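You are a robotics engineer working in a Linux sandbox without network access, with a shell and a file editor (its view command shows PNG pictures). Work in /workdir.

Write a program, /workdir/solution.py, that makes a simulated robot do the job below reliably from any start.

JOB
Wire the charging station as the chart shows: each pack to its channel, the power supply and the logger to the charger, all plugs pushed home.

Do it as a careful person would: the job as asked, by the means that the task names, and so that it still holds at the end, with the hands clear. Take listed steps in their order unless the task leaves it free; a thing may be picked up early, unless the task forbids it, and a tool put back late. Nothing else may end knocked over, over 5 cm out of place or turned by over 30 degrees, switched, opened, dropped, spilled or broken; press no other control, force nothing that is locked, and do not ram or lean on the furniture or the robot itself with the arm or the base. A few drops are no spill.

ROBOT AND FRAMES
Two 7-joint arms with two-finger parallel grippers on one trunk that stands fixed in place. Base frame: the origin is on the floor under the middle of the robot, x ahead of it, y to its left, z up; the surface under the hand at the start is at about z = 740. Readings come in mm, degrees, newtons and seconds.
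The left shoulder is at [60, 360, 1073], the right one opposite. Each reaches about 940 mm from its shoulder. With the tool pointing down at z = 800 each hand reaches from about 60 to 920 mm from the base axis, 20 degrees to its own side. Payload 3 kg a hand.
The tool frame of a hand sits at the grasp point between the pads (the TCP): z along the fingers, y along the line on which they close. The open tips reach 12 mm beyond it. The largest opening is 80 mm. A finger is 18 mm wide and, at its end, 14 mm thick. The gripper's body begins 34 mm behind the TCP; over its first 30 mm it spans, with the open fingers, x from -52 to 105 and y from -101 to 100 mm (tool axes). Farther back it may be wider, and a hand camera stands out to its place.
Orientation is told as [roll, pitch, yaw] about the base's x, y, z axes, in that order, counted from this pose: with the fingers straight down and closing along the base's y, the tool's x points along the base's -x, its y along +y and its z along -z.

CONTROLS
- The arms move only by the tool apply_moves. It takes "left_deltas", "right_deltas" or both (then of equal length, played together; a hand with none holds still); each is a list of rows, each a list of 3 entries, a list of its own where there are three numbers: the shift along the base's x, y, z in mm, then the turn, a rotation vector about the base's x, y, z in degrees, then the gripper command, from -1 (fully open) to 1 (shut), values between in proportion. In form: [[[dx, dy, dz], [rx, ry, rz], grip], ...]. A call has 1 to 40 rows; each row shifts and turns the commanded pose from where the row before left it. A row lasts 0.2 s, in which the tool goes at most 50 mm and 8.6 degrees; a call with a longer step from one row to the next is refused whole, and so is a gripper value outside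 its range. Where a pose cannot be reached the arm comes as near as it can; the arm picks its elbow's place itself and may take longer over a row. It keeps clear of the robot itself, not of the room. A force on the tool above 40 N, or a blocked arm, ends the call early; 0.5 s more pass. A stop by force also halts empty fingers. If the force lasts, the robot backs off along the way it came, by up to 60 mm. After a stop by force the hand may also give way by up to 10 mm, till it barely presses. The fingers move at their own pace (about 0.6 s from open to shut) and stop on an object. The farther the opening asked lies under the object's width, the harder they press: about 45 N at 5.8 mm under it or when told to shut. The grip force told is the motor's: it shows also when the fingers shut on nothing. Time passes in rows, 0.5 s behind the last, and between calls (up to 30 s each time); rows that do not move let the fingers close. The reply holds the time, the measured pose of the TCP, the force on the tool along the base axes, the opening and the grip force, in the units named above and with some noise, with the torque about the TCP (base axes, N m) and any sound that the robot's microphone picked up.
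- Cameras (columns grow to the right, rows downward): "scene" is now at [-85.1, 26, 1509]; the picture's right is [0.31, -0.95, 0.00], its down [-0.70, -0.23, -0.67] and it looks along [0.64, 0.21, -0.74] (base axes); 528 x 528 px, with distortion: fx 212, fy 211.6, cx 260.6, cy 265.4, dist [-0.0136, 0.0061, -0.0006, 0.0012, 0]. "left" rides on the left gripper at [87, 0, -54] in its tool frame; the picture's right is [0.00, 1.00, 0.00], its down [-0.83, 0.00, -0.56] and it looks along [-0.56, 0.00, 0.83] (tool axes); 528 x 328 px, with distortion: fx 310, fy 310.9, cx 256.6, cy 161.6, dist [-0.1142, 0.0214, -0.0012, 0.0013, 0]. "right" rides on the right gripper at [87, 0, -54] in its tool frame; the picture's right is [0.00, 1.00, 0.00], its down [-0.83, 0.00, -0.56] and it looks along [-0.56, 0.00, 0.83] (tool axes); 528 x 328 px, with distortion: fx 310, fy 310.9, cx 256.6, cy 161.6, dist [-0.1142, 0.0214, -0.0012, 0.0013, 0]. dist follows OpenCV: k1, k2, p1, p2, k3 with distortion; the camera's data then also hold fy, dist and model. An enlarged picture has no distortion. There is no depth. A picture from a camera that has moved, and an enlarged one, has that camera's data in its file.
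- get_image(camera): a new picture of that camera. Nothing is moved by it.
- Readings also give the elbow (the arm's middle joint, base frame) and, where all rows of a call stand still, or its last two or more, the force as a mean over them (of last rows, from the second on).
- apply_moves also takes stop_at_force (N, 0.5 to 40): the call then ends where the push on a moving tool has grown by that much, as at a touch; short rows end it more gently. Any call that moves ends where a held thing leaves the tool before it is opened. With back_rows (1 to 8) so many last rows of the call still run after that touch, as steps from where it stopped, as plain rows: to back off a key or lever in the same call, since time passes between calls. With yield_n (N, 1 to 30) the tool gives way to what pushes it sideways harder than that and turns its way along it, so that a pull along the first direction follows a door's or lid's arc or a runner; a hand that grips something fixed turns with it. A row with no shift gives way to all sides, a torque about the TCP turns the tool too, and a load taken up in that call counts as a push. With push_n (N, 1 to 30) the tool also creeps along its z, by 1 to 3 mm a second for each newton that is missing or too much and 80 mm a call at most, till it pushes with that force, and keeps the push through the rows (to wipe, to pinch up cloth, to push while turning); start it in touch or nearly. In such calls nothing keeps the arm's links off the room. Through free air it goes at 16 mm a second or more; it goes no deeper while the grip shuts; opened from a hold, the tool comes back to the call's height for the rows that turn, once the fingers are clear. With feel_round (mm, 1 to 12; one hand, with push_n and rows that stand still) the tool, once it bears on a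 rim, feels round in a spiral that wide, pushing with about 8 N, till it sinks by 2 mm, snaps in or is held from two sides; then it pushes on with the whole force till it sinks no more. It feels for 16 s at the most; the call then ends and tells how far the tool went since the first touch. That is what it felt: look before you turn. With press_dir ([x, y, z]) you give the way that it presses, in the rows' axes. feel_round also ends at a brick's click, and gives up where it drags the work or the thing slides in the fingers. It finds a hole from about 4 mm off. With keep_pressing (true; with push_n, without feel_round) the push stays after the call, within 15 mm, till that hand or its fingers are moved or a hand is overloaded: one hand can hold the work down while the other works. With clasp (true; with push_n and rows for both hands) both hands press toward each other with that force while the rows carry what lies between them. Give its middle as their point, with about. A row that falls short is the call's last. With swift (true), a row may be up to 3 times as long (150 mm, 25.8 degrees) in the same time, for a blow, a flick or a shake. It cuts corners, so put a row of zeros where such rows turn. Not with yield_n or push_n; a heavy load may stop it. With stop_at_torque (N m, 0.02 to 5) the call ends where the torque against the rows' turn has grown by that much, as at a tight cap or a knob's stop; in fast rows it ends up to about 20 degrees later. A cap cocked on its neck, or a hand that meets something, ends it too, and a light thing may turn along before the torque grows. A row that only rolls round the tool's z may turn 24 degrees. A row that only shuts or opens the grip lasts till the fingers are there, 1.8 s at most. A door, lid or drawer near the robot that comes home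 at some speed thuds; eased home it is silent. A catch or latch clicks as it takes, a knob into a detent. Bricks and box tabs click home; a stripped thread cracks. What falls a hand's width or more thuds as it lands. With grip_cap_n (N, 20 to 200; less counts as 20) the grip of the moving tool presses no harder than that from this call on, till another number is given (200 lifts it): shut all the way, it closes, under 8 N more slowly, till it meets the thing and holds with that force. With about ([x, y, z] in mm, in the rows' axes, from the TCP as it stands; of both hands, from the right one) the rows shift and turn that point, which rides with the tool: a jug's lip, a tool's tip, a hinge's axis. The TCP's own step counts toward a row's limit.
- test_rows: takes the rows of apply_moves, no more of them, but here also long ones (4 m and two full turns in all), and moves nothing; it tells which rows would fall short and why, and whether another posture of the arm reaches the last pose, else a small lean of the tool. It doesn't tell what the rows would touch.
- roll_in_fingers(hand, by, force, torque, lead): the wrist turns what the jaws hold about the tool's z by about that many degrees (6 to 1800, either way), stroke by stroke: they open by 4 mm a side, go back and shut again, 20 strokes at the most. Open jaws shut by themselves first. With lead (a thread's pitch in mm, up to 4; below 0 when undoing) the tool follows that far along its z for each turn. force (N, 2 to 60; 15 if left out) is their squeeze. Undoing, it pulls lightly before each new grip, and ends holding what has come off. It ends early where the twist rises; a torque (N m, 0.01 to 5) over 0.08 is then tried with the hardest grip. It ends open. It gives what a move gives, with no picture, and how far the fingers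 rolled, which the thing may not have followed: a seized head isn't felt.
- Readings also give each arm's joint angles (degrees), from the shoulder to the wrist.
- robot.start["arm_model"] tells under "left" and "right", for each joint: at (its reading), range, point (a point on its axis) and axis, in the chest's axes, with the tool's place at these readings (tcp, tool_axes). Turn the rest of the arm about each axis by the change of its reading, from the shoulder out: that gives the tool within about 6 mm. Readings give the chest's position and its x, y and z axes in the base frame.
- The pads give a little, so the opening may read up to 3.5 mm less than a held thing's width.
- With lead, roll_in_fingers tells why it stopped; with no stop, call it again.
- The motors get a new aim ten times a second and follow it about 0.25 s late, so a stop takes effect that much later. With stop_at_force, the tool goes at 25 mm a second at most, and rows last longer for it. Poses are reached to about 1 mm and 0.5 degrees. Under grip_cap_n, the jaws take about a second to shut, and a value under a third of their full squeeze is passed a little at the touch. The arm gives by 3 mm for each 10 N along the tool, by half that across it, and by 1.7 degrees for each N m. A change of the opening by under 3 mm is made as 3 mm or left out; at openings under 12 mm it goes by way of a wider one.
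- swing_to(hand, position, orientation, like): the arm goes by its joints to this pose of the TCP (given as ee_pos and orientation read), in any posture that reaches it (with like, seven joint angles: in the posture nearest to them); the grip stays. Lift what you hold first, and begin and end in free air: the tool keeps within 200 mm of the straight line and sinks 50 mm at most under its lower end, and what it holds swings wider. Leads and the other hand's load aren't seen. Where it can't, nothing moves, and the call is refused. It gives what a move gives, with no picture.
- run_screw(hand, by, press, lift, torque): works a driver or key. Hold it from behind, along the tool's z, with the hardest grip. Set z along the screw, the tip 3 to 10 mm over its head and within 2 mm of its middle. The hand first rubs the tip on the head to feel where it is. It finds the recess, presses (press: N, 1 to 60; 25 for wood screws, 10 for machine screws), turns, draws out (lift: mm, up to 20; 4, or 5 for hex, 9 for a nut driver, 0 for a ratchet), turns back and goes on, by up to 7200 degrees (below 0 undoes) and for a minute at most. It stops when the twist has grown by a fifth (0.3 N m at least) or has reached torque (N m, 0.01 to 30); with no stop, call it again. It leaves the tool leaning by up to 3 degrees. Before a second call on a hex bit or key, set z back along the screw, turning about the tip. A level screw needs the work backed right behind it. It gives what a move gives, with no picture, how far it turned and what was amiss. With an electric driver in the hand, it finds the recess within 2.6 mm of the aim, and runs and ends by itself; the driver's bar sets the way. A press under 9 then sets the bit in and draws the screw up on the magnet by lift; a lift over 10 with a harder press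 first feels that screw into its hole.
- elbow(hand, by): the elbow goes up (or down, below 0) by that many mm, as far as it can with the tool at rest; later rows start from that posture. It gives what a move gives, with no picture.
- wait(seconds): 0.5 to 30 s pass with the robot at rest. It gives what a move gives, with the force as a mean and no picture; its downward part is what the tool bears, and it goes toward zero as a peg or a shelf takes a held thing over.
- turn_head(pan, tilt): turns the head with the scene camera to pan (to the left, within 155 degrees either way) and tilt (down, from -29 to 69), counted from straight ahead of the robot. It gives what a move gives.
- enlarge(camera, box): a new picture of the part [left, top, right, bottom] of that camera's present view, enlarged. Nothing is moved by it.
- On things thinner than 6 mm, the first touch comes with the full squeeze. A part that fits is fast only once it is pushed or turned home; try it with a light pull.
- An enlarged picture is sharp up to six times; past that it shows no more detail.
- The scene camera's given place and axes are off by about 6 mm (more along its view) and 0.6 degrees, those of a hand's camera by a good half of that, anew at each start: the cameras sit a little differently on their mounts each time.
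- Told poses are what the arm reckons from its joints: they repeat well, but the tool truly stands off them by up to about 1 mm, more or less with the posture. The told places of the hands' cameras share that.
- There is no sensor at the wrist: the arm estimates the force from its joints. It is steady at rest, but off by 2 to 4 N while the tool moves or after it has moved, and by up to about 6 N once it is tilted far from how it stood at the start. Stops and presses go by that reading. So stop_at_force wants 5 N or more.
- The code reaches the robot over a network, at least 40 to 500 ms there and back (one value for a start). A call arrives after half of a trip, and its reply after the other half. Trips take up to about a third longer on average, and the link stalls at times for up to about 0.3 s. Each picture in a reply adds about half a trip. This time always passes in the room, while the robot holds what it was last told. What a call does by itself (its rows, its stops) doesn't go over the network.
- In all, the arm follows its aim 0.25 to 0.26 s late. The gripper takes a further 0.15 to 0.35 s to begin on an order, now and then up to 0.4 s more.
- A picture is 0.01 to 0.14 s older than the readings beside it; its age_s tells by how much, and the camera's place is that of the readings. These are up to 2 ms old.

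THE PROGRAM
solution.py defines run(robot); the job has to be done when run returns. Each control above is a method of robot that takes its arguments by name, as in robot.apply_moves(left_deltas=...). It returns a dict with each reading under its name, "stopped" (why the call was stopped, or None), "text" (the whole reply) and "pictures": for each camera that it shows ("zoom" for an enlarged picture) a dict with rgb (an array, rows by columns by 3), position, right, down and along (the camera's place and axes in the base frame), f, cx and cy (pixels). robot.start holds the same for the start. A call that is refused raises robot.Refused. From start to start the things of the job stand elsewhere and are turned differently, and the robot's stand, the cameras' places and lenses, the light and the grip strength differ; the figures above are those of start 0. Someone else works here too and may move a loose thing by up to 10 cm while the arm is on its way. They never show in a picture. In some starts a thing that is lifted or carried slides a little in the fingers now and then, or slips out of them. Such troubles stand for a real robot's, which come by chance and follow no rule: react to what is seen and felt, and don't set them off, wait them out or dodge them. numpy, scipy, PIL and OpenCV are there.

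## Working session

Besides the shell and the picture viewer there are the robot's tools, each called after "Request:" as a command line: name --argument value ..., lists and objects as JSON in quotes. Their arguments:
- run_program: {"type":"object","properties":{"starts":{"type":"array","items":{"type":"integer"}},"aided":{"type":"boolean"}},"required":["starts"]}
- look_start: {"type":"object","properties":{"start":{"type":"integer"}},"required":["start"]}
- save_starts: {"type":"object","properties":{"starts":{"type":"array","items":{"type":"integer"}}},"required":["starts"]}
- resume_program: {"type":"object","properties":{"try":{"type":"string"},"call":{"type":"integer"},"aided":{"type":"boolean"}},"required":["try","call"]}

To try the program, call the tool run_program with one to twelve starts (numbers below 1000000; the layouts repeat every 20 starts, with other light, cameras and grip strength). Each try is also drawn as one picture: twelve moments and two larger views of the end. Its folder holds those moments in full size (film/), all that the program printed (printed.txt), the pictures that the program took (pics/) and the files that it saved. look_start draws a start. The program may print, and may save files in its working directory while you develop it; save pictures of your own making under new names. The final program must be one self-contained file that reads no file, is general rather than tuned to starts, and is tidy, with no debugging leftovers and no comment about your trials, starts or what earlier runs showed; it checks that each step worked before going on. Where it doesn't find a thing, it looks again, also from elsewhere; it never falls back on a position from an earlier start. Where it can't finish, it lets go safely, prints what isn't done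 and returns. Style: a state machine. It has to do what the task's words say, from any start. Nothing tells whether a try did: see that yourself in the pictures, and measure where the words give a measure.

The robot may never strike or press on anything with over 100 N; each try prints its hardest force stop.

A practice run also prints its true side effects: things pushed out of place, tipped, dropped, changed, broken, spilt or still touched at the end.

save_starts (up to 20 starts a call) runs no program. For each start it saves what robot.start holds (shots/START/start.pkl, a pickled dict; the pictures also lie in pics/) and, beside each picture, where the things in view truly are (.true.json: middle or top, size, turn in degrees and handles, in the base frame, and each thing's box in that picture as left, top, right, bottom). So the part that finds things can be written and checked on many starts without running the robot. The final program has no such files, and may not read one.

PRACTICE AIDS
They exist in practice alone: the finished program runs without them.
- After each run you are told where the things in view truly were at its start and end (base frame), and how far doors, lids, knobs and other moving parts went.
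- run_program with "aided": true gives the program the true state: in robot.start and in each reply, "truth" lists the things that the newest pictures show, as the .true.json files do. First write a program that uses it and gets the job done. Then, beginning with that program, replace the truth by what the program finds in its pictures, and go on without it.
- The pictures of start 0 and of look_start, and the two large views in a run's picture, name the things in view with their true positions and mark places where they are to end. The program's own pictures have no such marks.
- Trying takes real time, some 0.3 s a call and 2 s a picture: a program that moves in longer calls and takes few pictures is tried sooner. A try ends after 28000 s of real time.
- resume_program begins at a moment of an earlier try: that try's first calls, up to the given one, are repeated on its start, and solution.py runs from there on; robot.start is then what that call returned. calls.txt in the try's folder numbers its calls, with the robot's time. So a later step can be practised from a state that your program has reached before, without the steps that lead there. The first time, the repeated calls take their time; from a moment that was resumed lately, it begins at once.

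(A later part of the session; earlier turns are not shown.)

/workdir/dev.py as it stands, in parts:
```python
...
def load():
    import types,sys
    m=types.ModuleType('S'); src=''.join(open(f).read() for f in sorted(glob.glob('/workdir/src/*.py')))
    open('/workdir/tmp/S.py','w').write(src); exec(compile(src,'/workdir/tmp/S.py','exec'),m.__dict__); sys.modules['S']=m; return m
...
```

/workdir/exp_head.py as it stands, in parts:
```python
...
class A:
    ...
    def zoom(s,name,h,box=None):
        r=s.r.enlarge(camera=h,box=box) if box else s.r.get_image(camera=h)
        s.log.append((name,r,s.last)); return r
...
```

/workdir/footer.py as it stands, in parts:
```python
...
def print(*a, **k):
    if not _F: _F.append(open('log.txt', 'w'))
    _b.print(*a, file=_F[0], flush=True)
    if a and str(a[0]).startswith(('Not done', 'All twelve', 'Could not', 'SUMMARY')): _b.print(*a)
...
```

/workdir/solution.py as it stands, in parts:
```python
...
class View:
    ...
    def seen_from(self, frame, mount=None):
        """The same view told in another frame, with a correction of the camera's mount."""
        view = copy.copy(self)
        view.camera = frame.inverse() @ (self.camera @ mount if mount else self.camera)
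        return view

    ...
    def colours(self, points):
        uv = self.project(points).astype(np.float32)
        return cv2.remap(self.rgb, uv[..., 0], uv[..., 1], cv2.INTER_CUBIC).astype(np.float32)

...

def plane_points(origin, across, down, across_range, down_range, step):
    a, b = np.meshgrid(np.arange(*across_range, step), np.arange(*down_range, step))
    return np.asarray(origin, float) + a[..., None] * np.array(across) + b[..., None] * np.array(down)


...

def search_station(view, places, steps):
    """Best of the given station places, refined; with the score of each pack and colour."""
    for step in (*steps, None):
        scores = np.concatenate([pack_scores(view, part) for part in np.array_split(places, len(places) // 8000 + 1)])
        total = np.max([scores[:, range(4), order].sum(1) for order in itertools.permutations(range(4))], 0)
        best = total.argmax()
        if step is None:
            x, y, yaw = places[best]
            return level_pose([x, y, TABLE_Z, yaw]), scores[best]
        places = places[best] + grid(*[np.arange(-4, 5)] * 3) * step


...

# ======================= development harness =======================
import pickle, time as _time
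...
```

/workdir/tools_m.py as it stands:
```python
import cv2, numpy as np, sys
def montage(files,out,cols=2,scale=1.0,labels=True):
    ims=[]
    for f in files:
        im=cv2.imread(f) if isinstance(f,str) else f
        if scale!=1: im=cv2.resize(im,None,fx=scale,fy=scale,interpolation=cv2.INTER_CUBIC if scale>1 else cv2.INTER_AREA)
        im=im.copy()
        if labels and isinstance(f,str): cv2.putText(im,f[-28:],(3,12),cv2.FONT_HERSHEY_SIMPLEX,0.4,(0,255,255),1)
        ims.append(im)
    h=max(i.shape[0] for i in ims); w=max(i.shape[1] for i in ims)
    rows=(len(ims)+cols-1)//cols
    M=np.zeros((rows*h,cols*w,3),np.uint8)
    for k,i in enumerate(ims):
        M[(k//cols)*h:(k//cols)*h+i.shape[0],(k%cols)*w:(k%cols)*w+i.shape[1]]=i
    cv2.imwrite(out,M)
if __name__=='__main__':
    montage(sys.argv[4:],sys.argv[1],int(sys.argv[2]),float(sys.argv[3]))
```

Request:
run_program --starts '[54,55,56,57,58,59,60,69]'

```text
start 54: the program ran to its end; ended at 618 s after 359 calls; force stops 1, the hardest at 40 N; side effects: none; picture: runs/016_start54/film.png
truly, at the start (base frame, mm): black power lead middle [477.0, 322.0, 743.0]; black power plug middle [600.0, 319.0, 746.0], turned -103.0 degrees; black power plug middle [590.0, 272.0, 746.0], turned -103.0 degrees; red charging lead middle [493.0, 601.0, 743.0]; yellow charging plug middle [612.0, 570.0, 746.0], turned -116.0 degrees; yellow charging plug middle [591.0, 527.0, 746.0], turned -116.0 degrees; red charging lead middle [491.0, 440.0, 743.0]; yellow charging plug middle [612.0, 456.0, 746.0], turned -94.0 degrees; yellow charging plug middle [609.0, 408.0, 746.0], turned -94.0 degrees; red charging lead middle [476.0, 75.0, 744.0]; yellow charging plug middle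 [597.0, 76.0, 746.0], turned -103.0 degrees; yellow charging plug middle [591.0, 28.0, 746.0], turned -103.0 degrees; red charging lead middle [382.0, -72.0, 743.0]; yellow charging plug middle [497.0, -29.0, 746.0], turned -81.0 degrees; yellow charging plug middle [505.0, -77.0, 746.0], turned -81.0 degrees; white data lead middle [442.0, 101.0, 743.0]
truly, at the end (base frame, mm): black power lead middle [533.0, 414.0, 758.0]; black power plug middle [642.0, 520.0, 772.0], turned -90.0 degrees; black power plug middle [642.0, 325.0, 772.0], turned -90.0 degrees; red charging lead middle [523.0, 336.0, 756.0]; yellow charging plug middle [641.0, 390.0, 772.0], turned -90.0 degrees; yellow charging plug middle [641.0, 285.0, 772.0], turned -90.0 degrees; red charging lead middle [538.0, 363.0, 756.0]; yellow charging plug middle [641.0, 450.0, 772.0], turned -90.0 degrees; yellow charging plug middle [641.0, 245.0, 772.0], turned -90.0 degrees; red charging lead middle [532.0, 102.0, 755.0]; yellow charging plug middle [641.0, 205.0, 772.0], turned -90.0 degrees; yellow charging plug middle [641.0, 0.0, 772.0], turned -90.0 degrees; red charging lead middle [523.0, 114.0, 757.0]; yellow charging plug middle [641.0, 165.0, 772.0], turned -90.0 degrees; yellow charging plug middle [641.0, 60.0, 772.0], turned -90.0 degrees; white data lead middle [531.0, 28.0, 755.0]
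All twelve plugs are home.

start 55: the program ran to its end; ended at 1141 s after 583 calls; force stops 1, the hardest at 40 N; side effects: none; picture: runs/016_start55/film.png
truly, at the start (base frame, mm): black power lead middle [420.0, 333.0, 743.0]; black power plug middle [541.0, 307.0, 746.0], turned -113.0 degrees; black power plug middle [521.0, 262.0, 746.0], turned -111.0 degrees; red charging lead middle [398.0, 471.0, 743.0]; yellow charging plug middle [505.0, 532.0, 746.0], turned -71.0 degrees; yellow charging plug middle [520.0, 487.0, 746.0], turned -71.0 degrees; red charging lead middle [376.0, 314.0, 745.0]; yellow charging plug middle [474.0, 392.0, 746.0], turned -58.0 degrees; yellow charging plug middle [490.0, 352.0, 746.0], turned -58.0 degrees; red charging lead middle [368.0, 99.0, 743.0]; yellow charging plug middle [490.0, 84.0, 746.0], turned -109.0 degrees; yellow charging plug middle [475.0, 38.0, 746.0], turned -109.0 degrees; red charging lead middle [434.0, -111.0, 743.0]; yellow charging plug middle [535.0, -41.0, 746.0], turned -66.0 degrees; yellow charging plug middle [554.0, -85.0, 746.0], turned -66.0 degrees; white data lead middle [378.0, 173.0, 743.0]
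truly, at the end (base frame, mm): black power lead middle [486.0, 402.0, 758.0]; black power plug middle [592.0, 520.0, 772.0], turned -90.0 degrees; black power plug middle [592.0, 325.0, 772.0], turned -90.0 degrees; red charging lead middle [482.0, 366.0, 757.0]; yellow charging plug middle [591.0, 390.0, 772.0], turned -90.0 degrees; yellow charging plug middle [591.0, 285.0, 772.0], turned -90.0 degrees; red charging lead middle [489.0, 372.0, 760.0]; yellow charging plug middle [591.0, 450.0, 772.0], turned -90.0 degrees; yellow charging plug middle [591.0, 245.0, 772.0], turned -91.0 degrees; red charging lead middle [488.0, 97.0, 757.0]; yellow charging plug middle [591.0, 165.0, 772.0], turned -90.0 degrees; yellow charging plug middle [591.0, 60.0, 773.0], turned -90.0 degrees; red charging lead middle [482.0, 104.0, 754.0]; yellow charging plug middle [591.0, 205.0, 772.0], turned -90.0 degrees; yellow charging plug middle [591.0, 0.0, 771.0], turned -90.0 degrees; white data lead middle [484.0, 34.0, 753.0]
All twelve plugs are home.

start 56: the program ran to its end; ended at 775 s after 411 calls; force stops 0; side effects: none; picture: runs/016_start56/film.png
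truly, at the start (base frame, mm): black power lead middle [519.0, 167.0, 743.0]; black power plug middle [643.0, 170.0, 746.0], turned -100.0 degrees; black power plug middle [635.0, 122.0, 746.0], turned -100.0 degrees; red charging lead middle [575.0, 482.0, 743.0]; yellow charging plug middle [698.0, 480.0, 746.0], turned -102.0 degrees; yellow charging plug middle [688.0, 433.0, 746.0], turned -102.0 degrees; red charging lead middle [610.0, 262.0, 743.0]; yellow charging plug middle [728.0, 298.0, 746.0], turned -84.0 degrees; yellow charging plug middle [733.0, 250.0, 746.0], turned -84.0 degrees; red charging lead middle [614.0, -109.0, 746.0]; yellow charging plug middle [706.0, -29.0, 746.0], turned -63.0 degrees; yellow charging plug middle [728.0, -72.0, 746.0], turned -63.0 degrees; red charging lead middle [512.0, -86.0, 743.0]; yellow charging plug middle [635.0, -83.0, 746.0], turned -100.0 degrees; yellow charging plug middle [627.0, -130.0, 746.0], turned -100.0 degrees; white data lead middle [611.0, 84.0, 743.0]
truly, at the end (base frame, mm): black power lead middle [631.0, 320.0, 755.0]; black power plug middle [742.0, 225.0, 772.0], turned -90.0 degrees; red charging lead middle [632.0, 247.0, 758.0]; yellow charging plug middle [741.0, 350.0, 772.0], turned -90.0 degrees; yellow charging plug middle [741.0, 145.0, 772.0], turned -90.0 degrees; red charging lead middle [624.0, 237.0, 754.0]; yellow charging plug middle [741.0, 290.0, 772.0], turned -90.0 degrees; yellow charging plug middle [741.0, 185.0, 772.0], turned -90.0 degrees; red charging lead middle [629.0, 4.0, 766.0]; yellow charging plug middle [741.0, 65.0, 772.0], turned -90.0 degrees; yellow charging plug middle [741.0, -40.0, 772.0], turned -90.0 degrees; red charging lead middle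 [632.0, -1.0, 757.0]; yellow charging plug middle [741.0, 105.0, 772.0], turned -90.0 degrees; yellow charging plug middle [741.0, -100.0, 772.0], turned -90.0 degrees; white data lead middle [632.0, -82.0, 759.0]; white data plug middle [741.0, 25.0, 771.0], turned -90.0 degrees
All twelve plugs are home.

start 57: the program ran to its end; ended at 660 s after 358 calls; force stops 0; side effects: none; picture: runs/016_start57/film.png
truly, at the start (base frame, mm): black power lead middle [530.0, 179.0, 743.0]; black power plug middle [653.0, 169.0, 746.0], turned -105.0 degrees; black power plug middle [640.0, 123.0, 746.0], turned -105.0 degrees; red charging lead middle [498.0, 494.0, 743.0]; yellow charging plug middle [616.0, 459.0, 746.0], turned -118.0 degrees; yellow charging plug middle [593.0, 417.0, 746.0], turned -118.0 degrees; red charging lead middle [553.0, 305.0, 743.0]; yellow charging plug middle [670.0, 343.0, 746.0], turned -83.0 degrees; yellow charging plug middle [676.0, 295.0, 746.0], turned -83.0 degrees; red charging lead middle [595.0, 26.0, 743.0]; yellow charging plug middle [718.0, 31.0, 746.0], turned -99.0 degrees; yellow charging plug middle [711.0, -17.0, 746.0], turned -99.0 degrees; red charging lead middle [493.0, -26.0, 743.0]; yellow charging plug middle [615.0, -43.0, 746.0], turned -109.0 degrees; yellow charging plug middle [599.0, -88.0, 746.0], turned -109.0 degrees; white data lead middle [581.0, 104.0, 744.0]
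truly, at the end (base frame, mm): black power lead middle [631.0, 373.0, 757.0]; black power plug middle [742.0, 275.0, 772.0], turned -90.0 degrees; red charging lead middle [623.0, 288.0, 756.0]; yellow charging plug middle [741.0, 235.0, 772.0], turned -90.0 degrees; red charging lead middle [632.0, 297.0, 755.0]; yellow charging plug middle [741.0, 195.0, 772.0], turned -90.0 degrees; red charging lead middle [625.0, 53.0, 753.0]; yellow charging plug middle [741.0, 115.0, 772.0], turned -90.0 degrees; yellow charging plug middle [741.0, 10.0, 771.0], turned -90.0 degrees; red charging lead middle [632.0, 53.0, 759.0]; yellow charging plug middle [741.0, 155.0, 772.0], turned -90.0 degrees; yellow charging plug middle [741.0, -50.0, 772.0], turned -90.0 degrees; white data lead middle [639.0, 2.0, 758.0]; white data plug middle [742.0, 75.0, 772.0], turned -90.0 degrees; white data plug middle [742.0, -120.0, 772.0], turned -90.0 degrees; teal mailer left front ear middle [487.0, -431.0, 741.0], turned to -0.0 degrees (shut 90.0, open 0.0)
truly, parts that move: teal mailer left front ear turns from 90 (shut) to 0 (open) degrees: -0 at the start, -0 to -0 on the way, -0 at the end; teal mailer left outer wall turns from 90 (shut) to 0 (open) degrees: -0 at the start, -0 to -0 on the way, -0 at the end
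All twelve plugs are home.

start 58: the program ran to its end; ended at 906 s after 445 calls; force stops 2, the hardest at 40 N; side effects: none; picture: runs/016_start58/film.png
truly, at the start (base frame, mm): black power lead middle [513.0, 169.0, 744.0]; black power plug middle [627.0, 202.0, 747.0], turned 108.0 degrees; black power plug middle [633.0, 168.0, 746.0], turned 85.0 degrees; red charging lead middle [398.0, 379.0, 742.0]; yellow charging plug middle [521.0, 383.0, 746.0], turned -99.0 degrees; yellow charging plug middle [513.0, 336.0, 746.0], turned -99.0 degrees; red charging lead middle [524.0, 274.0, 743.0]; yellow charging plug middle [628.0, 339.0, 746.0], turned -69.0 degrees; yellow charging plug middle [645.0, 295.0, 746.0], turned -69.0 degrees; red charging lead middle [483.0, -94.0, 745.0]; yellow charging plug middle [566.0, -5.0, 746.0], turned -56.0 degrees; yellow charging plug middle [598.0, -45.0, 746.0], turned -59.0 degrees; red charging lead middle [511.0, -139.0, 744.0]; yellow charging plug middle [630.0, -170.0, 746.0], turned -117.0 degrees; yellow charging plug middle [609.0, -213.0, 746.0], turned -117.0 degrees; white data lead middle [540.0, 107.0, 744.0]
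truly, at the end (base frame, mm): black power lead middle [589.0, 338.0, 756.0]; black power plug middle [692.0, 225.0, 772.0], turned 90.0 degrees; black power plug middle [692.0, 420.0, 772.0], turned 90.0 degrees; red charging lead middle [575.0, 238.0, 751.0]; yellow charging plug middle [691.0, 290.0, 772.0], turned -90.0 degrees; yellow charging plug middle [691.0, 185.0, 771.0], turned -90.0 degrees; red charging lead middle [585.0, 253.0, 759.0]; yellow charging plug middle [691.0, 350.0, 772.0], turned -90.0 degrees; yellow charging plug middle [691.0, 145.0, 772.0], turned -90.0 degrees; red charging lead middle [574.0, 12.0, 754.0]; yellow charging plug middle [691.0, 65.0, 772.0], turned -90.0 degrees; yellow charging plug middle [691.0, -40.0, 772.0], turned -90.0 degrees; red charging lead middle [582.0, 3.0, 758.0]; yellow charging plug middle [691.0, 105.0, 772.0], turned -90.0 degrees; yellow charging plug middle [691.0, -100.0, 772.0], turned -90.0 degrees; white data lead middle [583.0, -65.0, 755.0]
All twelve plugs are home.

start 59: the program ran to its end; ended at 685 s after 371 calls; force stops 0; side effects: none; picture: runs/016_start59/film.png
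truly, at the start (base frame, mm): black power lead middle [559.0, 89.0, 743.0]; black power plug middle [656.0, 116.0, 746.0], turned -55.0 degrees; black power plug middle [684.0, 77.0, 746.0], turned -55.0 degrees; red charging lead middle [471.0, 430.0, 743.0]; yellow charging plug middle [594.0, 421.0, 746.0], turned -106.0 degrees; yellow charging plug middle [581.0, 375.0, 746.0], turned -106.0 degrees; red charging lead middle [443.0, 276.0, 743.0]; yellow charging plug middle [560.0, 312.0, 746.0], turned -85.0 degrees; yellow charging plug middle [565.0, 264.0, 746.0], turned -85.0 degrees; red charging lead middle [461.0, -34.0, 744.0]; yellow charging plug middle [584.0, -38.0, 746.0], turned -103.0 degrees; yellow charging plug middle [572.0, -87.0, 746.0], turned -102.0 degrees; red charging lead middle [535.0, -95.0, 743.0]; yellow charging plug middle [655.0, -68.0, 746.0], turned -89.0 degrees; yellow charging plug middle [656.0, -116.0, 746.0], turned -89.0 degrees; white data lead middle [466.0, 50.0, 743.0]
truly, at the end (base frame, mm): black power lead middle [588.0, 340.0, 757.0]; black power plug middle [692.0, 420.0, 772.0], turned -90.0 degrees; black power plug middle [692.0, 225.0, 772.0], turned -90.0 degrees; red charging lead middle [573.0, 239.0, 756.0]; yellow charging plug middle [691.0, 290.0, 772.0], turned -90.0 degrees; yellow charging plug middle [691.0, 185.0, 772.0], turned -90.0 degrees; red charging lead middle [582.0, 249.0, 755.0]; yellow charging plug middle [691.0, 350.0, 772.0], turned -90.0 degrees; yellow charging plug middle [691.0, 145.0, 772.0], turned -90.0 degrees; red charging lead middle [583.0, 6.0, 755.0]; yellow charging plug middle [691.0, 105.0, 772.0], turned -90.0 degrees; yellow charging plug middle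 [691.0, -100.0, 771.0], turned -90.0 degrees; red charging lead middle [574.0, 18.0, 756.0]; yellow charging plug middle [691.0, 65.0, 772.0], turned -90.0 degrees; yellow charging plug middle [691.0, -40.0, 772.0], turned -90.0 degrees; white data lead middle [649.0, -11.0, 766.0]
All twelve plugs are home.

start 60: the program ran to its end; ended at 917 s after 501 calls; force stops 2, the hardest at 40 N; side effects: none; picture: runs/016_start60/film.png
truly, at the start (base frame, mm): black power lead middle [603.0, 141.0, 743.0]; black power plug middle [709.0, 198.0, 746.0], turned -67.0 degrees; black power plug middle [728.0, 154.0, 746.0], turned -67.0 degrees; red charging lead middle [580.0, 466.0, 743.0]; yellow charging plug middle [687.0, 526.0, 746.0], turned -72.0 degrees; yellow charging plug middle [702.0, 480.0, 746.0], turned -72.0 degrees; red charging lead middle [608.0, 318.0, 743.0]; yellow charging plug middle [690.0, 409.0, 746.0], turned -53.0 degrees; yellow charging plug middle [719.0, 371.0, 746.0], turned -53.0 degrees; red charging lead middle [532.0, 33.0, 743.0]; yellow charging plug middle [655.0, 35.0, 746.0], turned -99.0 degrees; yellow charging plug middle [646.0, -12.0, 746.0], turned -98.0 degrees; red charging lead middle [600.0, -62.0, 743.0]; yellow charging plug middle [719.0, -33.0, 746.0], turned -88.0 degrees; yellow charging plug middle [721.0, -81.0, 746.0], turned -88.0 degrees; white data lead middle [569.0, 64.0, 744.0]
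truly, at the end (base frame, mm): black power lead middle [631.0, 377.0, 756.0]; black power plug middle [742.0, 470.0, 772.0], turned -90.0 degrees; black power plug middle [742.0, 275.0, 772.0], turned -91.0 degrees; red charging lead middle [631.0, 298.0, 758.0]; yellow charging plug middle [741.0, 401.0, 772.0], turned -90.0 degrees; yellow charging plug middle [741.0, 196.0, 772.0], turned -90.0 degrees; red charging lead middle [623.0, 286.0, 754.0]; yellow charging plug middle [741.0, 340.0, 772.0], turned -90.0 degrees; yellow charging plug middle [741.0, 235.0, 772.0], turned -90.0 degrees; red charging lead middle [624.0, 65.0, 753.0]; yellow charging plug middle [741.0, 115.0, 771.0], turned -90.0 degrees; yellow charging plug middle [741.0, 10.0, 772.0], turned -90.0 degrees; red charging lead middle [641.0, 37.0, 757.0]; yellow charging plug middle [741.0, 155.0, 772.0], turned -90.0 degrees; yellow charging plug middle [741.0, -50.0, 772.0], turned -90.0 degrees; white data lead middle [632.0, -10.0, 755.0]
All twelve plugs are home.

start 69: the program ran to its end; ended at 770 s after 351 calls; force stops 2, the hardest at 40 N; side effects: none; picture: runs/016_start69/film.png
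truly, at the start (base frame, mm): black power lead middle [569.0, 155.0, 744.0]; black power plug middle [651.0, 134.0, 746.0], turned -69.0 degrees; black power plug middle [668.0, 89.0, 746.0], turned -70.0 degrees; red charging lead middle [528.0, 427.0, 743.0]; yellow charging plug middle [649.0, 410.0, 746.0], turned -110.0 degrees; yellow charging plug middle [633.0, 364.0, 746.0], turned -110.0 degrees; red charging lead middle [443.0, 212.0, 743.0]; yellow charging plug middle [564.0, 228.0, 746.0], turned -89.0 degrees; yellow charging plug middle [561.0, 179.0, 746.0], turned -93.0 degrees; red charging lead middle [534.0, 10.0, 743.0]; yellow charging plug middle [656.0, -4.0, 746.0], turned -108.0 degrees; yellow charging plug middle [641.0, -50.0, 746.0], turned -108.0 degrees; red charging lead middle [538.0, -143.0, 743.0]; yellow charging plug middle [652.0, -97.0, 746.0], turned -79.0 degrees; yellow charging plug middle [661.0, -144.0, 746.0], turned -79.0 degrees; white data lead middle [460.0, 111.0, 743.0]
truly, at the end (base frame, mm): black power lead middle [591.0, 347.0, 754.0]; black power plug middle [692.0, 225.0, 772.0], turned -90.0 degrees; red charging lead middle [582.0, 249.0, 759.0]; yellow charging plug middle [691.0, 145.0, 772.0], turned -90.0 degrees; red charging lead middle [573.0, 238.0, 755.0]; yellow charging plug middle [691.0, 290.0, 772.0], turned -90.0 degrees; yellow charging plug middle [691.0, 185.0, 772.0], turned -90.0 degrees; red charging lead middle [574.0, 10.0, 754.0]; yellow charging plug middle [691.0, 65.0, 772.0], turned -90.0 degrees; yellow charging plug middle [691.0, -40.0, 772.0], turned -90.0 degrees; red charging lead middle [582.0, 3.0, 757.0]; yellow charging plug middle [691.0, 105.0, 772.0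], turned -90.0 degrees; yellow charging plug middle [691.0, -100.0, 772.0], turned -90.0 degrees; white data lead middle [581.0, -74.0, 757.0]; white data plug middle [691.0, 25.0, 772.0], turned -90.0 degrees; white data plug middle [692.0, -170.0, 772.0], turned -90.0 degrees
All twelve plugs are home.
```

```bash
cd /workdir; for s in 54 55 56 57 58 59 60 69; do echo "== $s"; python3 show.py 016_$s | grep -vE '^c[0-9]+ [0-9][ab] [a-z] PLUG_IN>[0-9]+ [lr] [0-9.]+( SLIDE)?( ENTRY)? \|ok$'; done; grep -h -B3 -A1 "40 N\|above 40\|force on" runs/016_*/log.txt | cut -c1-260 | head -70
```

```text
== 54
c183 3a y PULL>7 l 8.0
c211 3b y PLUG_IN>9 l 0.0 |ok |RELEASE: the left hand did not get there
c228 0b y PULL>2 l 20.7 ENTRY
c244 0b y PULL>2 l 14.2
c359 - b SECURE>0 l 0 |All twelve plugs are home.
== 55
c40 3a y PLUG_IN>9 r 0.0 |feel |ok
c71 2a y PLUG_IN>10 r 0.0 |ok |RELEASE: the right hand did not get there
c158 2b y PULL>6 r 13.9
c171 5a b PULL>0 l 8.3
c183 (unseen 5b) 2b y PULL>6 r 17.0
c195 (unseen 5b) 2b y PULL>6 l 15.1
c209 (unseen 5b) 5a b SHIFT>0 l 10.8 ENTRY |TAKE: something is in the way of the black plug
c222 (unseen 5b) 5a b PLUG_IN>0 l 5.3 ENTRY |TAKE: something is in the way of the black plug
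c235 (unseen 5b) 0b y PLUG_IN>4 l 0.0 |ok
c251 (unseen 5b) 0a y PLUG_IN>2 l 0.0 |ok
c267 5a b PULL>0 l 10.9
c279 5b b PLUG_IN>3 l 6.7 SLIDE ENTRY |POP@c291 |ok
c301 1a y PRESS>5 l 0.0 |PRESS: a yellow plug has come out
c310 1a y PULL>5 l 30.3 ENTRY |PINCH: the fingers did not get a clean hold of the yellow lead
c323 1a y PULL>5 l 19.9 |PINCH: something is in the way of the yellow plug
c331 1a y PULL>5 l 21.7 |POP@c341
c344 0a y PRESS>2 l 0.0 |PRESS: a yellow plug has come out
c353 0a y PULL>2 l 8.6
c366 0a y PULL>2 l 8.4
c394 1a y PULL>5 l 19.4 ENTRY |APPROACH: the cord of the yellow plug is not where it was
c400 2b y PULL>6 r 19.2 ENTRY |PINCH: the fingers did not get a clean hold of the yellow lead
c413 1a y PULL>5 l 22.9 ENTRY |APPROACH: the cord of the yellow plug is not where it was
c419 2b y PULL>6 l 17.2
c451 1a y PULL>5 l 23.9 ENTRY |APPROACH: the cord of the yellow plug is not where it was
c457 1a y PULL>5 l 25.5 ENTRY |APPROACH: the cord of the yellow plug is not where it was
c485 1a y PLUG_IN>5 l 3.3 |feel |ok
c583 - b SECURE>0 l 0 |All twelve plugs are home.
== 56
c87 1a y PLUG_IN>9 r 2.8 SLIDE |feel |ok
c223 3a y PULL>10 r 9.5 |PINCH: the fingers did not get a clean hold of the yellow lead
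c233 3b y PULL>6 r 9.9
c262 3a y PLUG_IN>10 r 6.8 SLIDE |POP@c271 |ok
c281 4b w PRESS>11 r 0.0 |PRESS: a white plug has come out
c290 4b w PULL>11 r 7.8
c411 - b SECURE>0 l 0 |All twelve plugs are home.
== 57
c168 1a y PLUG_IN>7 l 1.1 |GAUGE: the left hand did not get there
c196 1a y PULL>7 l 13.1
c231 2b y PULL>6 r 8.2
c358 - b SECURE>0 l 0 |All twelve plugs are home.
== 58
c206 5a b PLUG_IN>0 l 10.3 ENTRY |TAKE: something is in the way of the black plug
c239 5b b PULL>3 l 13.9
c252 5b b PLUG_IN>3 l 9.8 SLIDE ENTRY (pitch 8 z 10) |laydown |POP@c265
c272 3a y PRESS>5 l 0.0 |PRESS: a yellow plug has come out
c281 5b b PLUG_IN>3 l 8.1 ENTRY (pitch 14 z 8) |laydown |LAY_DOWN: the left hand did not get there
c316 3a y PULL>5 l 16.1
c329 3a y PULL>5 l 9.4
c445 - b SECURE>0 l 0 |All twelve plugs are home.
== 59
c194 3b y PLUG_IN>7 l 5.4 SLIDE ENTRY |TAKE: something is in the way of the yellow plug
c207 3b y PULL>7 r 7.8
c256 3a y PULL>9 r 14.8 ENTRY
c371 - b SECURE>0 l 0 |All twelve plugs are home.
== 60
c72 5b b PLUG_IN>3 l 4.5 ENTRY (pitch 2 z 10) |feel |MISS[ 3.1 -5.4  4.4] |GAUGE: the black plug slipped out
c111 2b y PLUG_IN>9 l 2.6 |feel |ok
c144 1b y PLUG_IN>10 r 2.2 |CALIBRATE: the sockets were not found
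c160 1b y PLUG_IN>10 r 4.4 |CALIBRATE: the sockets were not found
c176 5b b PULL>3 l 8.5
c257 3b y PULL>5 l 9.5
c302 4a w PULL>8 l 22.3 ENTRY |PINCH: the fingers did not get a clean hold of the white lead
c315 4a w PULL>8 l 15.6 |POP@c324 |POP@c325
c327 4b w PRESS>11 r 0.0 |PRESS: a white plug has come out
c336 1a y PRESS>6 l 0.0 |PRESS: a yellow plug has come out
c383 4a w PLUG_IN>8 l 4.7 SLIDE ENTRY |TAKE: something is in the way of the white plug
c501 - b SECURE>0 l 0 |All twelve plugs are home.
== 69
c168 3a y PLUG_IN>10 r 2.2 |feel |MISS[0.4 1.1 3.1] |ok
c191 1a y PULL>1 l 9.5
c223 4b w PULL>11 l 8.7
c351 - b SECURE>0 l 0 |All twelve plugs are home.
    gauge yellow exp [  5.5   0.  -10.5] 15.0 got [ 4.4 -0.3 -9.8] 16.6 q 74.7
INSERT @c28
   c29 t33.4 r n5 [ -29.  -224.7   39.5] y0 p-16.9 w 16.3 F [-2.2, -0.1, -0.1]   
   c30 t37.7 r n21 [ -15.5 -224.3   40.1] y0 p-16.3 w 16.3 F [-3.8, 2.6, -0.5] {'stop_at_force': 24} stopped in row 18 (right hand): the force on the tool changed by as much as was asked; the ['heard: snap', "stopped in row 18 (right hand): the force on the to
    push yellow 10 right OK dev [ 0.5  0.4 -0.1]
--
    gauge white exp [  5.5   0.  -10.5] 15.0 got [ 4.7 -0.3 -9.2] 15.6 q 65.6
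INSERT @c44
   c45 t65.4 r n11 [ -29.9 -295.    39.7] y0 p-15.7 w 16.3 F [-3.8, 0.2, 1.0]   
   c46 t69.8 r n22 [ -15.3 -294.4   40.3] y0 p-15.2 w 16.3 F [-3.3, -0.5, 0.5] {'stop_at_force': 24} stopped in row 19 (right hand): the force on the tool changed by as much as was asked; the ['heard: snap', "stopped in row 19 (right hand): the force on the to
    push white 11 right OK dev [0.2 0.3 0.7]
--
    gauge white exp [  5.5   0.  -10.3] 15.0 got [ 4.9  0.1 -9. ] 15.2 q 66.9
INSERT @c76
   c77 t109.8 l n11 [-29.4 -99.9  39.2] y-0 p-15.1 w 16.3 F [0.3, -1.0, -0.2]   
   c78 t114.0 l n21 [-15.5 -99.9  40.3] y-0 p-14.9 w 16.3 F [0.5, -1.7, 0.7] {'stop_at_force': 24} stopped in row 18 (left hand): the force on the tool changed by as much as was asked; the  ['heard: snap', "stopped in row 18 (left hand): the force on the tool 
    push white 8 left OK dev [0.1 0.2 0.8]
--
    gauge yellow exp [  5.5  -0.  -10.4] 15.0 got [ 4.4 -0.1 -9.2] 15.2 q 72.1
INSERT @c92
   c93 t139.5 l n5 [-29.  -19.7  38.6] y-0 p-15.3 w 16.3 F [-0.1, -0.9, 0.5]   
   c94 t143.5 l n21 [-16.2 -19.7  40.4] y-0 p-14.6 w 16.3 F [-1.4, -0.3, 0.7] {'stop_at_force': 24} stopped in row 18 (left hand): the force on the tool changed by as much as was asked; the  ['heard: snap', "stopped in row 18 (left hand): the force on the tool
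    push yellow 6 left OK dev [-0.6  0.2  0.6]
--
    gauge black exp [  5.5   0.  -10.4] 15.0 got [ 5.3  0.  -9.6] 13.8 q 24.7
INSERT @c108
   c109 t169.6 l n11 [-30.4 294.3  39.4] y0 p-13.8 w 11.0 F [-0.8, -0.2, 1.2]   
   c110 t174.3 l n22 [-13.6 295.   39.3] y0 p-13.4 w 11.0 F [-2.3, -0.4, 1.7] {'stop_at_force': 24} stopped in row 21 (left hand): the force on the tool changed by as much as was asked; the  ['heard: snap', "stopped in row 21 (left hand): the force on the tool
    push black 0 left OK dev [ 1.9  0.  -0.8]
--
    gauge black exp [  5.4  -0.  -10.6] 15.0 got [ 5.7 -0.  -9.4] 15.5 q 25.4
INSERT @c124
   c125 t198.3 l n11 [-30.8 100.1  39.4] y-0 p-15.6 w 11.2 F [1.1, -0.6, 0.2]   
   c126 t202.3 l n22 [-17.5 100.   40.6] y0 p-15.2 w 11.2 F [-4.8, -0.8, 5.0] {'stop_at_force': 24} stopped in row 17 (left hand): the force on the tool changed by as much as was asked; the  ['heard: snap', "stopped in row 17 (left hand): the force on the tool
    push black 3 left OK dev [-1.5  0.   1.1]
--
    gauge yellow exp [  5.5   0.  -10.5] 15.0 got [ 3.7 -0.1 -9. ] 15.6 q 72.1
INSERT @c140
   c141 t226.0 l n5 [-27.7 224.9  39.7] y0 p-15.7 w 16.3 F [0.1, -0.7, 1.0]   
   c142 t230.1 l n21 [-15.  224.9  40.4] y-0 p-15.2 w 16.3 F [-5.5, -2.7, 5.1] {'stop_at_force': 24} stopped in row 18 (left hand): the force on the tool changed by as much as was asked; the  ['heard: snap', "stopped in row 18 (left hand): the force on the too
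    push yellow 1 left OK dev [-0.1 -0.2  0.7]
--
    gauge yellow exp [  5.5  -0.  -10.5] 15.0 got [ 5.2 -0.2 -9.3] 14.6 q 71.0
INSERT @c156
   c157 t254.5 l n5 [-29.5  20.4  39.9] y0 p-14.5 w 16.3 F [-2.1, -0.3, 1.9]   
   c158 t258.6 l n21 [-17.   20.   40.4] y-0 p-14.3 w 16.3 F [-5.4, -0.7, 2.1] {'stop_at_force': 24} stopped in row 17 (left hand): the force on the tool changed by as much as was asked; the  ['heard: snap', "stopped in row 17 (left hand): the force on the too
    push yellow 5 left OK dev [-0.7 -0.2  0.6]
--
    gauge yellow exp [  8.4  -0.  -11.3] 15.0 got [ 11.1  -0.  -10.6] 16.0 q 55.0
INSERT @c175
   c176 t292.4 l n5 [-36.   60.   39.3] y0 p-15.9 w 16.1 F [-0.3, -1.1, 0.9]   
   c177 t296.1 l n21 [-24.9  60.4  39.8] y-0 p-16.1 w 16.1 F [-0.9, -0.5, 3.1] {'stop_at_force': 24} stopped in row 16 (left hand): the force on the tool changed by as much as was asked; the  ['heard: snap', "stopped in row 16 (left hand): the force on the too
    push yellow 4 left OK dev [-2.3  0.4  0.6]
--
   c184 t310.4 l n17 [-183.4 -260.1   76.7] y11 p-0.1 w 13.2 F [0.3, -0.7, 1.8]   
PINCH @c185
   c186 t313.8 l n14 [-181.8 -257.6   17.5] y11 p-0.1 w 13.2 F [0.3, -0.4, 1.3] {'stop_at_force': 8}  
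   c187 t316.4 l n12 [-183.1 -258.7   12.7] y11 p0.2 w 13.2 F [0.3, -0.5, 0.7] {'stop_at_force': 6} stopped in row 10 (left hand): the force on the tool changed by as much as was asked; the  ["stopped in row 10 (left hand): the force on the tool changed by as 
   c188 t317.7 l n2 [-183.1 -258.8   12.7] y11 p0.2 w 2.4 F [0.2, -0.5, 0.6]   
--
    gauge yellow exp [  8.2   0.  -11.9] 15.0 got [  8.8   0.3 -11.5] 14.6 q 65.9
INSERT @c203
   c204 t352.2 l n5 [-33.7 -60.5  40.7] y0 p-14.6 w 16.3 F [0.7, -0.9, 1.0]   
   c205 t356.5 l n21 [-19.3 -59.7  41.4] y-0 p-14.2 w 16.1 F [-0.8, -0.6, 1.1] {'stop_at_force': 24} stopped in row 19 (left hand): the force on the tool changed by as much as was asked; the  ['heard: snap', "stopped in row 19 (left hand): the force on the too
    push yellow 7 left OK dev [1.1 0.6 0.4]
--
    gauge yellow exp [  5.4   0.  -10.9] 15.0 got [  4.2   0.2 -10.3] 15.6 q 71.5
INSERT @c219
   c220 t383.3 l n5 [ -29.1 -165.2   40.4] y0 p-15.6 w 16.3 F [1.4, -0.7, 1.6]   
   c221 t386.4 l n21 [ -19.5 -164.4   40.9] y-0 p-15.5 w 16.1 F [5.7, -0.8, -0.5] {'stop_at_force': 24} stopped in row 13 (left hand): the force on the tool changed by as much as was asked; the  ["stopped in row 13 (left hand): the force on the tool changed by
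```

View /workdir/runs/016_start59/film.png

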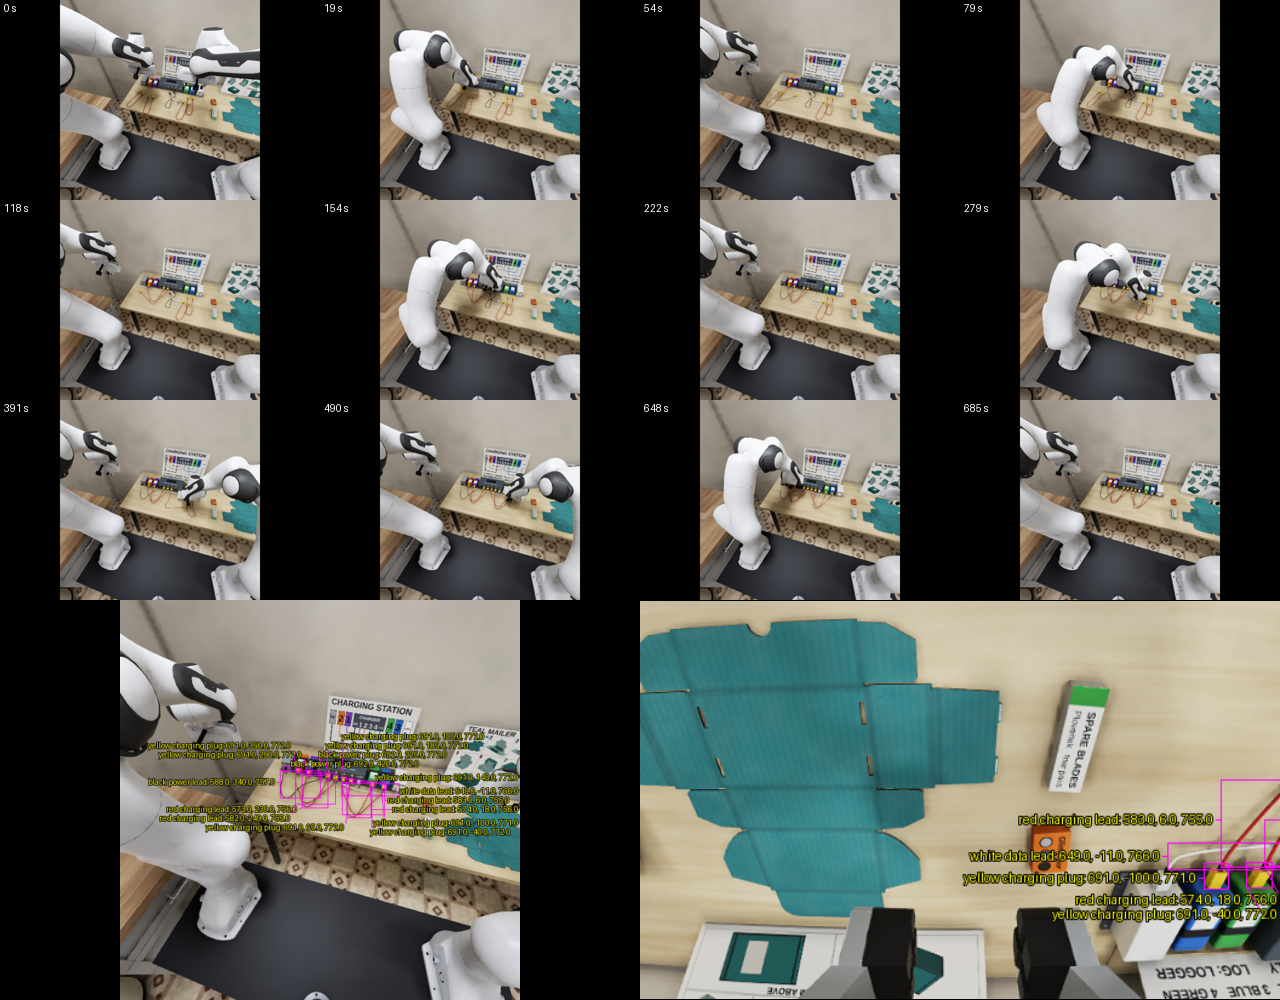

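```bash
cd /workdir; ls runs/016_start59/*survey* | tail -16 | tr '\n' ' '; python3 show.py 016_59 | tail -22; grep -h "stopped in\|above" runs/016_*/log.txt | grep -v "as much as was asked" | cut -c1-330
```

```text
runs/016_start59/d008_survey.jpg runs/016_start59/d040_survey.jpg runs/016_start59/d056_survey.jpg runs/016_start59/d072_survey.jpg runs/016_start59/d088_survey.jpg runs/016_start59/d105_survey.jpg runs/016_start59/d125_survey.jpg runs/016_start59/d158_survey.jpg runs/016_start59/d174_survey.jpg runs/016_start59/d194_survey.jpg runs/016_start59/d207_survey.jpg runs/016_start59/d219_survey.jpg runs/016_start59/d235_survey.jpg runs/016_start59/d256_survey.jpg runs/016_start59/d272_survey.jpg c8 2a y PLUG_IN>1 l 0.0 |ok
c40 2b y PLUG_IN>5 l 0.0 |ok
c56 1b y PLUG_IN>4 l 0.0 |ok
c72 1a y PLUG_IN>2 l 0.0 |ok
c88 5a b PLUG_IN>0 l 2.5 |ok
c105 5b b PLUG_IN>3 l 2.8 ENTRY |ok
c125 4a w PLUG_IN>11 r 0.0 |ok
c158 4b w PLUG_IN>8 l 0.0 |ok
c174 0a y PLUG_IN>6 l 4.6 ENTRY |ok
c194 3b y PLUG_IN>7 l 5.4 SLIDE ENTRY |TAKE: something is in the way of the yellow plug
c207 3b y PULL>7 r 7.8
c219 0b y PLUG_IN>10 r 0.0 |ok
c235 3b y PLUG_IN>7 l 3.9 ENTRY |ok
c256 3a y PULL>9 r 14.8 ENTRY
c272 3a y PLUG_IN>9 r 0.0 |ok
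c371 - b SECURE>0 l 0 |All twelve plugs are home.
   c265 t471.8 l n5 [-73.4 247.3  15.8] y34 p-15.1 w 31.9 F [-0.1, -0.1, 2.1] {'stop_at_force': 8} stopped in row 5 (left hand): the force on the tool passed its limit at 40 N (the readings ['stops so far: 1, the hardest at 40 N', 'stopped in row 5 (left hand): the force on the tool passed its limit at 40 N (the readings are fro
   c65 t95.6 r n10 [ -17.2 -164.6   43. ] y0 p-10.2 w 16.2 F [-1.6, 0.3, -0.7] {'push_n': 28, 'feel_round': 4} stopped in row 10 (right hand): it sank and bears again, or is held from two sides; the co ['the right tool went since the first touch: [5.8, 0.2, 1.7]', 'heard: snap', 'stopped in row 10 (right hand): it sank and bears
   c84 t131.8 r n3 [ -12.6 -225.2   53.6] y0 p-15.4 w 25.2 F [-0.8, 1.5, 0.8]  stopped in row 2 (right hand): the force on the tool passed its limit at 40 N (the reading ['stops so far: 1, the hardest at 40 N', 'stopped in row 2 (right hand): the force on the tool passed its limit at 40 N (the readings are from after the stop); 
   c496 t1001.8 l n10 [-15.   20.8  41.4] y-2 p-21.4 w 16.2 F [-2.7, 3.5, 0.1] {'push_n': 28, 'feel_round': 4} stopped in row 10 (left hand): it sank and bears again, or is held from two sides; the com ['the left tool went since the first touch: [6.5, 0.8, 0.2]', 'heard: snap', 'stops so far: 1, the hardest at 40 N', 'stopped in
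   c101 t184.1 r n10 [ -17.3 -164.8   42.4] y0 p-10.0 w 16.0 F [-1.9, 2.5, -1.3] {'push_n': 28, 'feel_round': 4} stopped in row 10 (right hand): it sank and bears again, or is held from two sides; the co ['the right tool went since the first touch: [5.8, -0.2, 1.2]', 'heard: snap', 'stopped in row 10 (right hand): it sank and be
   c175 t307.9 l n9 [-54.7 -73.5  61.9] y-0 p-21.0 w 0.0 F [-0.5, 2.0, 0.2]  stopped in row 8 (left hand): the held thing left the tool; the commanded pose is now the  ['stopped in row 8 (left hand): the held thing left the tool; the commanded pose is now the measured one']
   c107 t192.5 l n15 [-78.8 211.6  13.7] y21 p-14.7 w 28.9 F [-0.8, 0.6, 1.7] {'stop_at_force': 8} stopped in row 15 (left hand): the force on the tool passed its limit at 40 N (the reading ['stops so far: 1, the hardest at 40 N', 'stopped in row 15 (left hand): the force on the tool passed its limit at 40 N (the readings are fr
   c244 t479.8 l n2 [-166.9  201.7   13.3] y34 p-11.8 w 2.3 F [-0.5, 1.5, 2.1]  stopped in row 2 (left hand): the force on the tool passed its limit at 40 N (the readings ['stops so far: 2, the hardest at 40 N', 'stopped in row 2 (left hand): the force on the tool passed its limit at 40 N (the readings are from after the stop); 
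   c291 t590.6 l n8 [-103.4   54.2   49.7] y-43 p-2.3 w 0.0 F [-1.0, 1.1, -0.4]  stopped in row 2 (left hand): the held thing left the tool; the commanded pose is now the  ['stops so far: 2, the hardest at 40 N', 'stopped in row 2 (left hand): the held thing left the tool; the commanded pose is now the measured one']
   c86 t134.7 l n24 [-24.6  99.3  42.6] y0 p-20.0 w 0.0 F [0.2, 0.0, -1.0] {'stop_at_force': 24} stopped in row 5 (left hand): the held thing left the tool; the commanded pose is now the  ['stopped in row 5 (left hand): the held thing left the tool; the commanded pose is now the measured one']
   c87 t147.1 l n10 [-12.7  95.2  47.5] y0 p-20.2 w 0.0 F [-0.7, 1.8, -2.2] {'push_n': 28, 'feel_round': 4} stopped in row 10 (left hand): the force on the tool passed its limit at 40 N (the reading ['the left tool went since the first touch: [-0.1, -3.8, 4.6]', 'stops so far: 1, the hardest at 40 N', 'stopped in row 10 (left ha
   c122 t222.8 l n10 [ -15.3 -165.7   45.6] y-0 p-10.4 w 15.7 F [-2.1, -0.5, 1.3] {'push_n': 28, 'feel_round': 4} stopped in row 10 (left hand): it sank and bears again, or is held from two sides; the com ['the left tool went since the first touch: [5.5, 0.1, 1.7]', 'heard: snap', 'stops so far: 1, the hardest at 40 N', 'stopped
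   c206 t354.7 r n14 [ -33.1 -252.1   19.8] y-28 p-20.9 w 26.2 F [-1.4, -0.8, -0.3] {'stop_at_force': 8} stopped in row 14 (right hand): the force on the tool passed its limit at 40 N (the readin ['stops so far: 2, the hardest at 40 N', 'stopped in row 14 (right hand): the force on the tool passed its limit at 40 N (the readings
   c45 t84.2 l n15 [-113.8   43.7   14.8] y-14 p-14.6 w 23.9 F [0.0, 0.9, -0.9] {'stop_at_force': 8} stopped in row 15 (left hand): the force on the tool passed its limit at 40 N (the reading ['stops so far: 1, the hardest at 40 N', 'stopped in row 15 (left hand): the force on the tool passed its limit at 40 N (the readings are 
   c78 t158.2 l n15 [-92.6  71.9  15.1] y-30 p-14.9 w 29.1 F [-0.8, -0.2, -0.4] {'stop_at_force': 8} stopped in row 15 (left hand): the force on the tool passed its limit at 40 N (the reading ['stops so far: 2, the hardest at 40 N', 'stopped in row 15 (left hand): the force on the tool passed its limit at 40 N (the readings are 
   c179 t383.0 r n10 [ -15.7 -224.4   47.1] y1 p-19.2 w 16.1 F [-0.3, -0.3, -0.1] {'push_n': 28, 'feel_round': 4} stopped in row 10 (right hand): it sank and bears again, or is held from two sides; the co ['the right tool went since the first touch: [5.6, 0.3, 2.8]', 'stops so far: 2, the hardest at 40 N', 'stopped in row 10 (ri
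```

```bash
cd /workdir; ls runs/016_start59/pics | tail -8; python3 - <<'E'
import glob
from tools_m import montage
fs=[]
for s in (54,55,56,57,58,59,60,69):
    p=sorted(glob.glob(f'runs/016_start{s}/pics/*zoom.png'))[-2:]
    fs+=p[::1]
print(fs[:2])
montage(fs[10:12],'tmp/m.png',2,1.2,False)
E
```

```text
331_zoom.json
331_zoom.png
332_zoom.json
332_zoom.png
419_zoom.json
419_zoom.png
420_zoom.json
420_zoom.png
['runs/016_start54/pics/403_zoom.png', 'runs/016_start54/pics/404_zoom.png']
```

View /workdir/tmp/m.png

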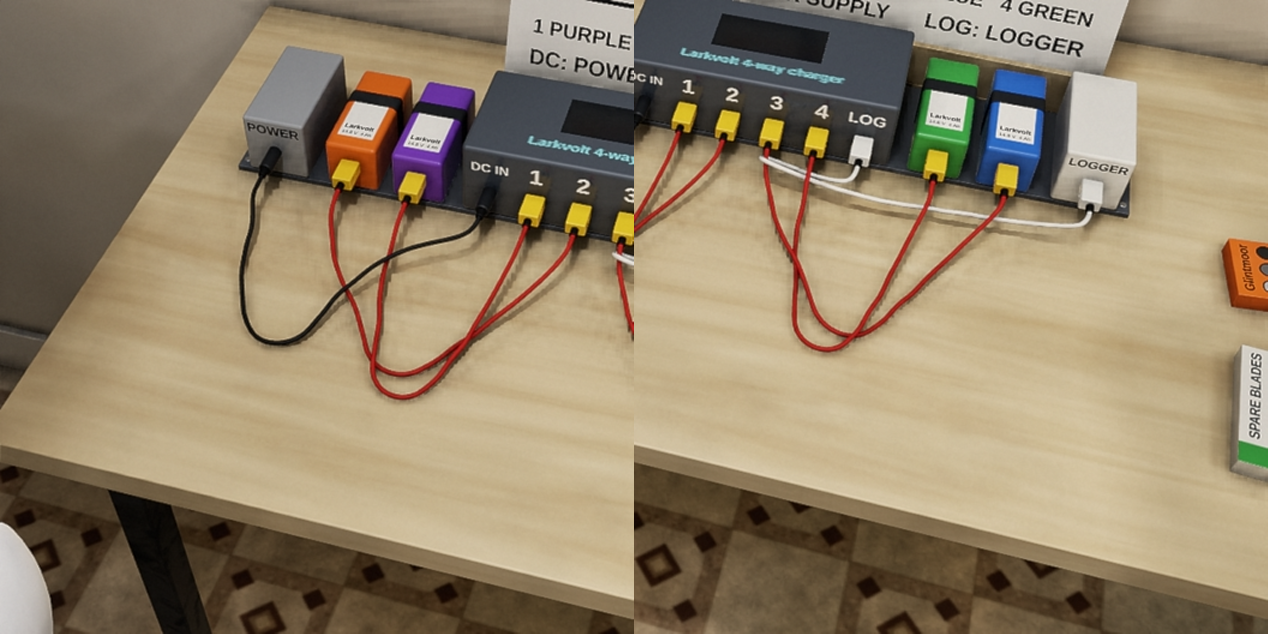

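```bash
cd /workdir; cat > ends.py <<'E'
import sys,glob,cv2,numpy as np,pickle,json
import dev
from tools_m import montage
# ends.py 016 54 55 ... : top-down picture of the final survey
src=open('solution.py').read().split('# ======================= development')[0]
G={}; exec(src,G)
tag=sys.argv[1]; ims=[]
for s in sys.argv[2:]:
    d=f'runs/{tag}_start{s}'
    fs=sorted(glob.glob(d+'/pics/*zoom.png'),key=lambda f:int(f.split('/')[-1].split('_')[0]))
    views=[]
    for f in fs[-2:]:
        p=json.load(open(f[:-4]+'.json')); p['rgb']=cv2.imread(f)[:,:,::-1].copy(); views.append(G['View'](p))
    frame,sc=G['search_station'](views[0],G['grid'](range(500,900,10),range(50,300,10),[0]),[(2,2,0.3)])
    frame2,sc=G['search_station'](views[1],np.r_[frame.pos[:2],0]+G['grid'](range(-80,81,3),range(-80,81,3),[0]),[])
    parts=[]
    for v,yr,fr in zip(views,((350,0),(0,-350)),(frame,frame2)):
        pts=G['plane_points']([40,yr[0],30],[0,-1,0],[-1,0,0],(0,350),(0,290),0.9)
        parts.append(v.seen_from(fr).colours(pts))
    im=np.clip(np.hstack(parts),0,255).astype(np.uint8)[:,:,::-1].copy()
    cv2.putText(im,s,(5,310),0,0.8,(0,255,255),2); ims.append(im)
if len(ims)%2: ims.append(ims[0]*0)
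cv2.imwrite('tmp/m.png',np.vstack([np.hstack(ims[i:i+2]) for i in range(0,len(ims),2)]))
E
python3 ends.py 016 54 55 56 57 58 59 60 69
```

```text
(no output)
```

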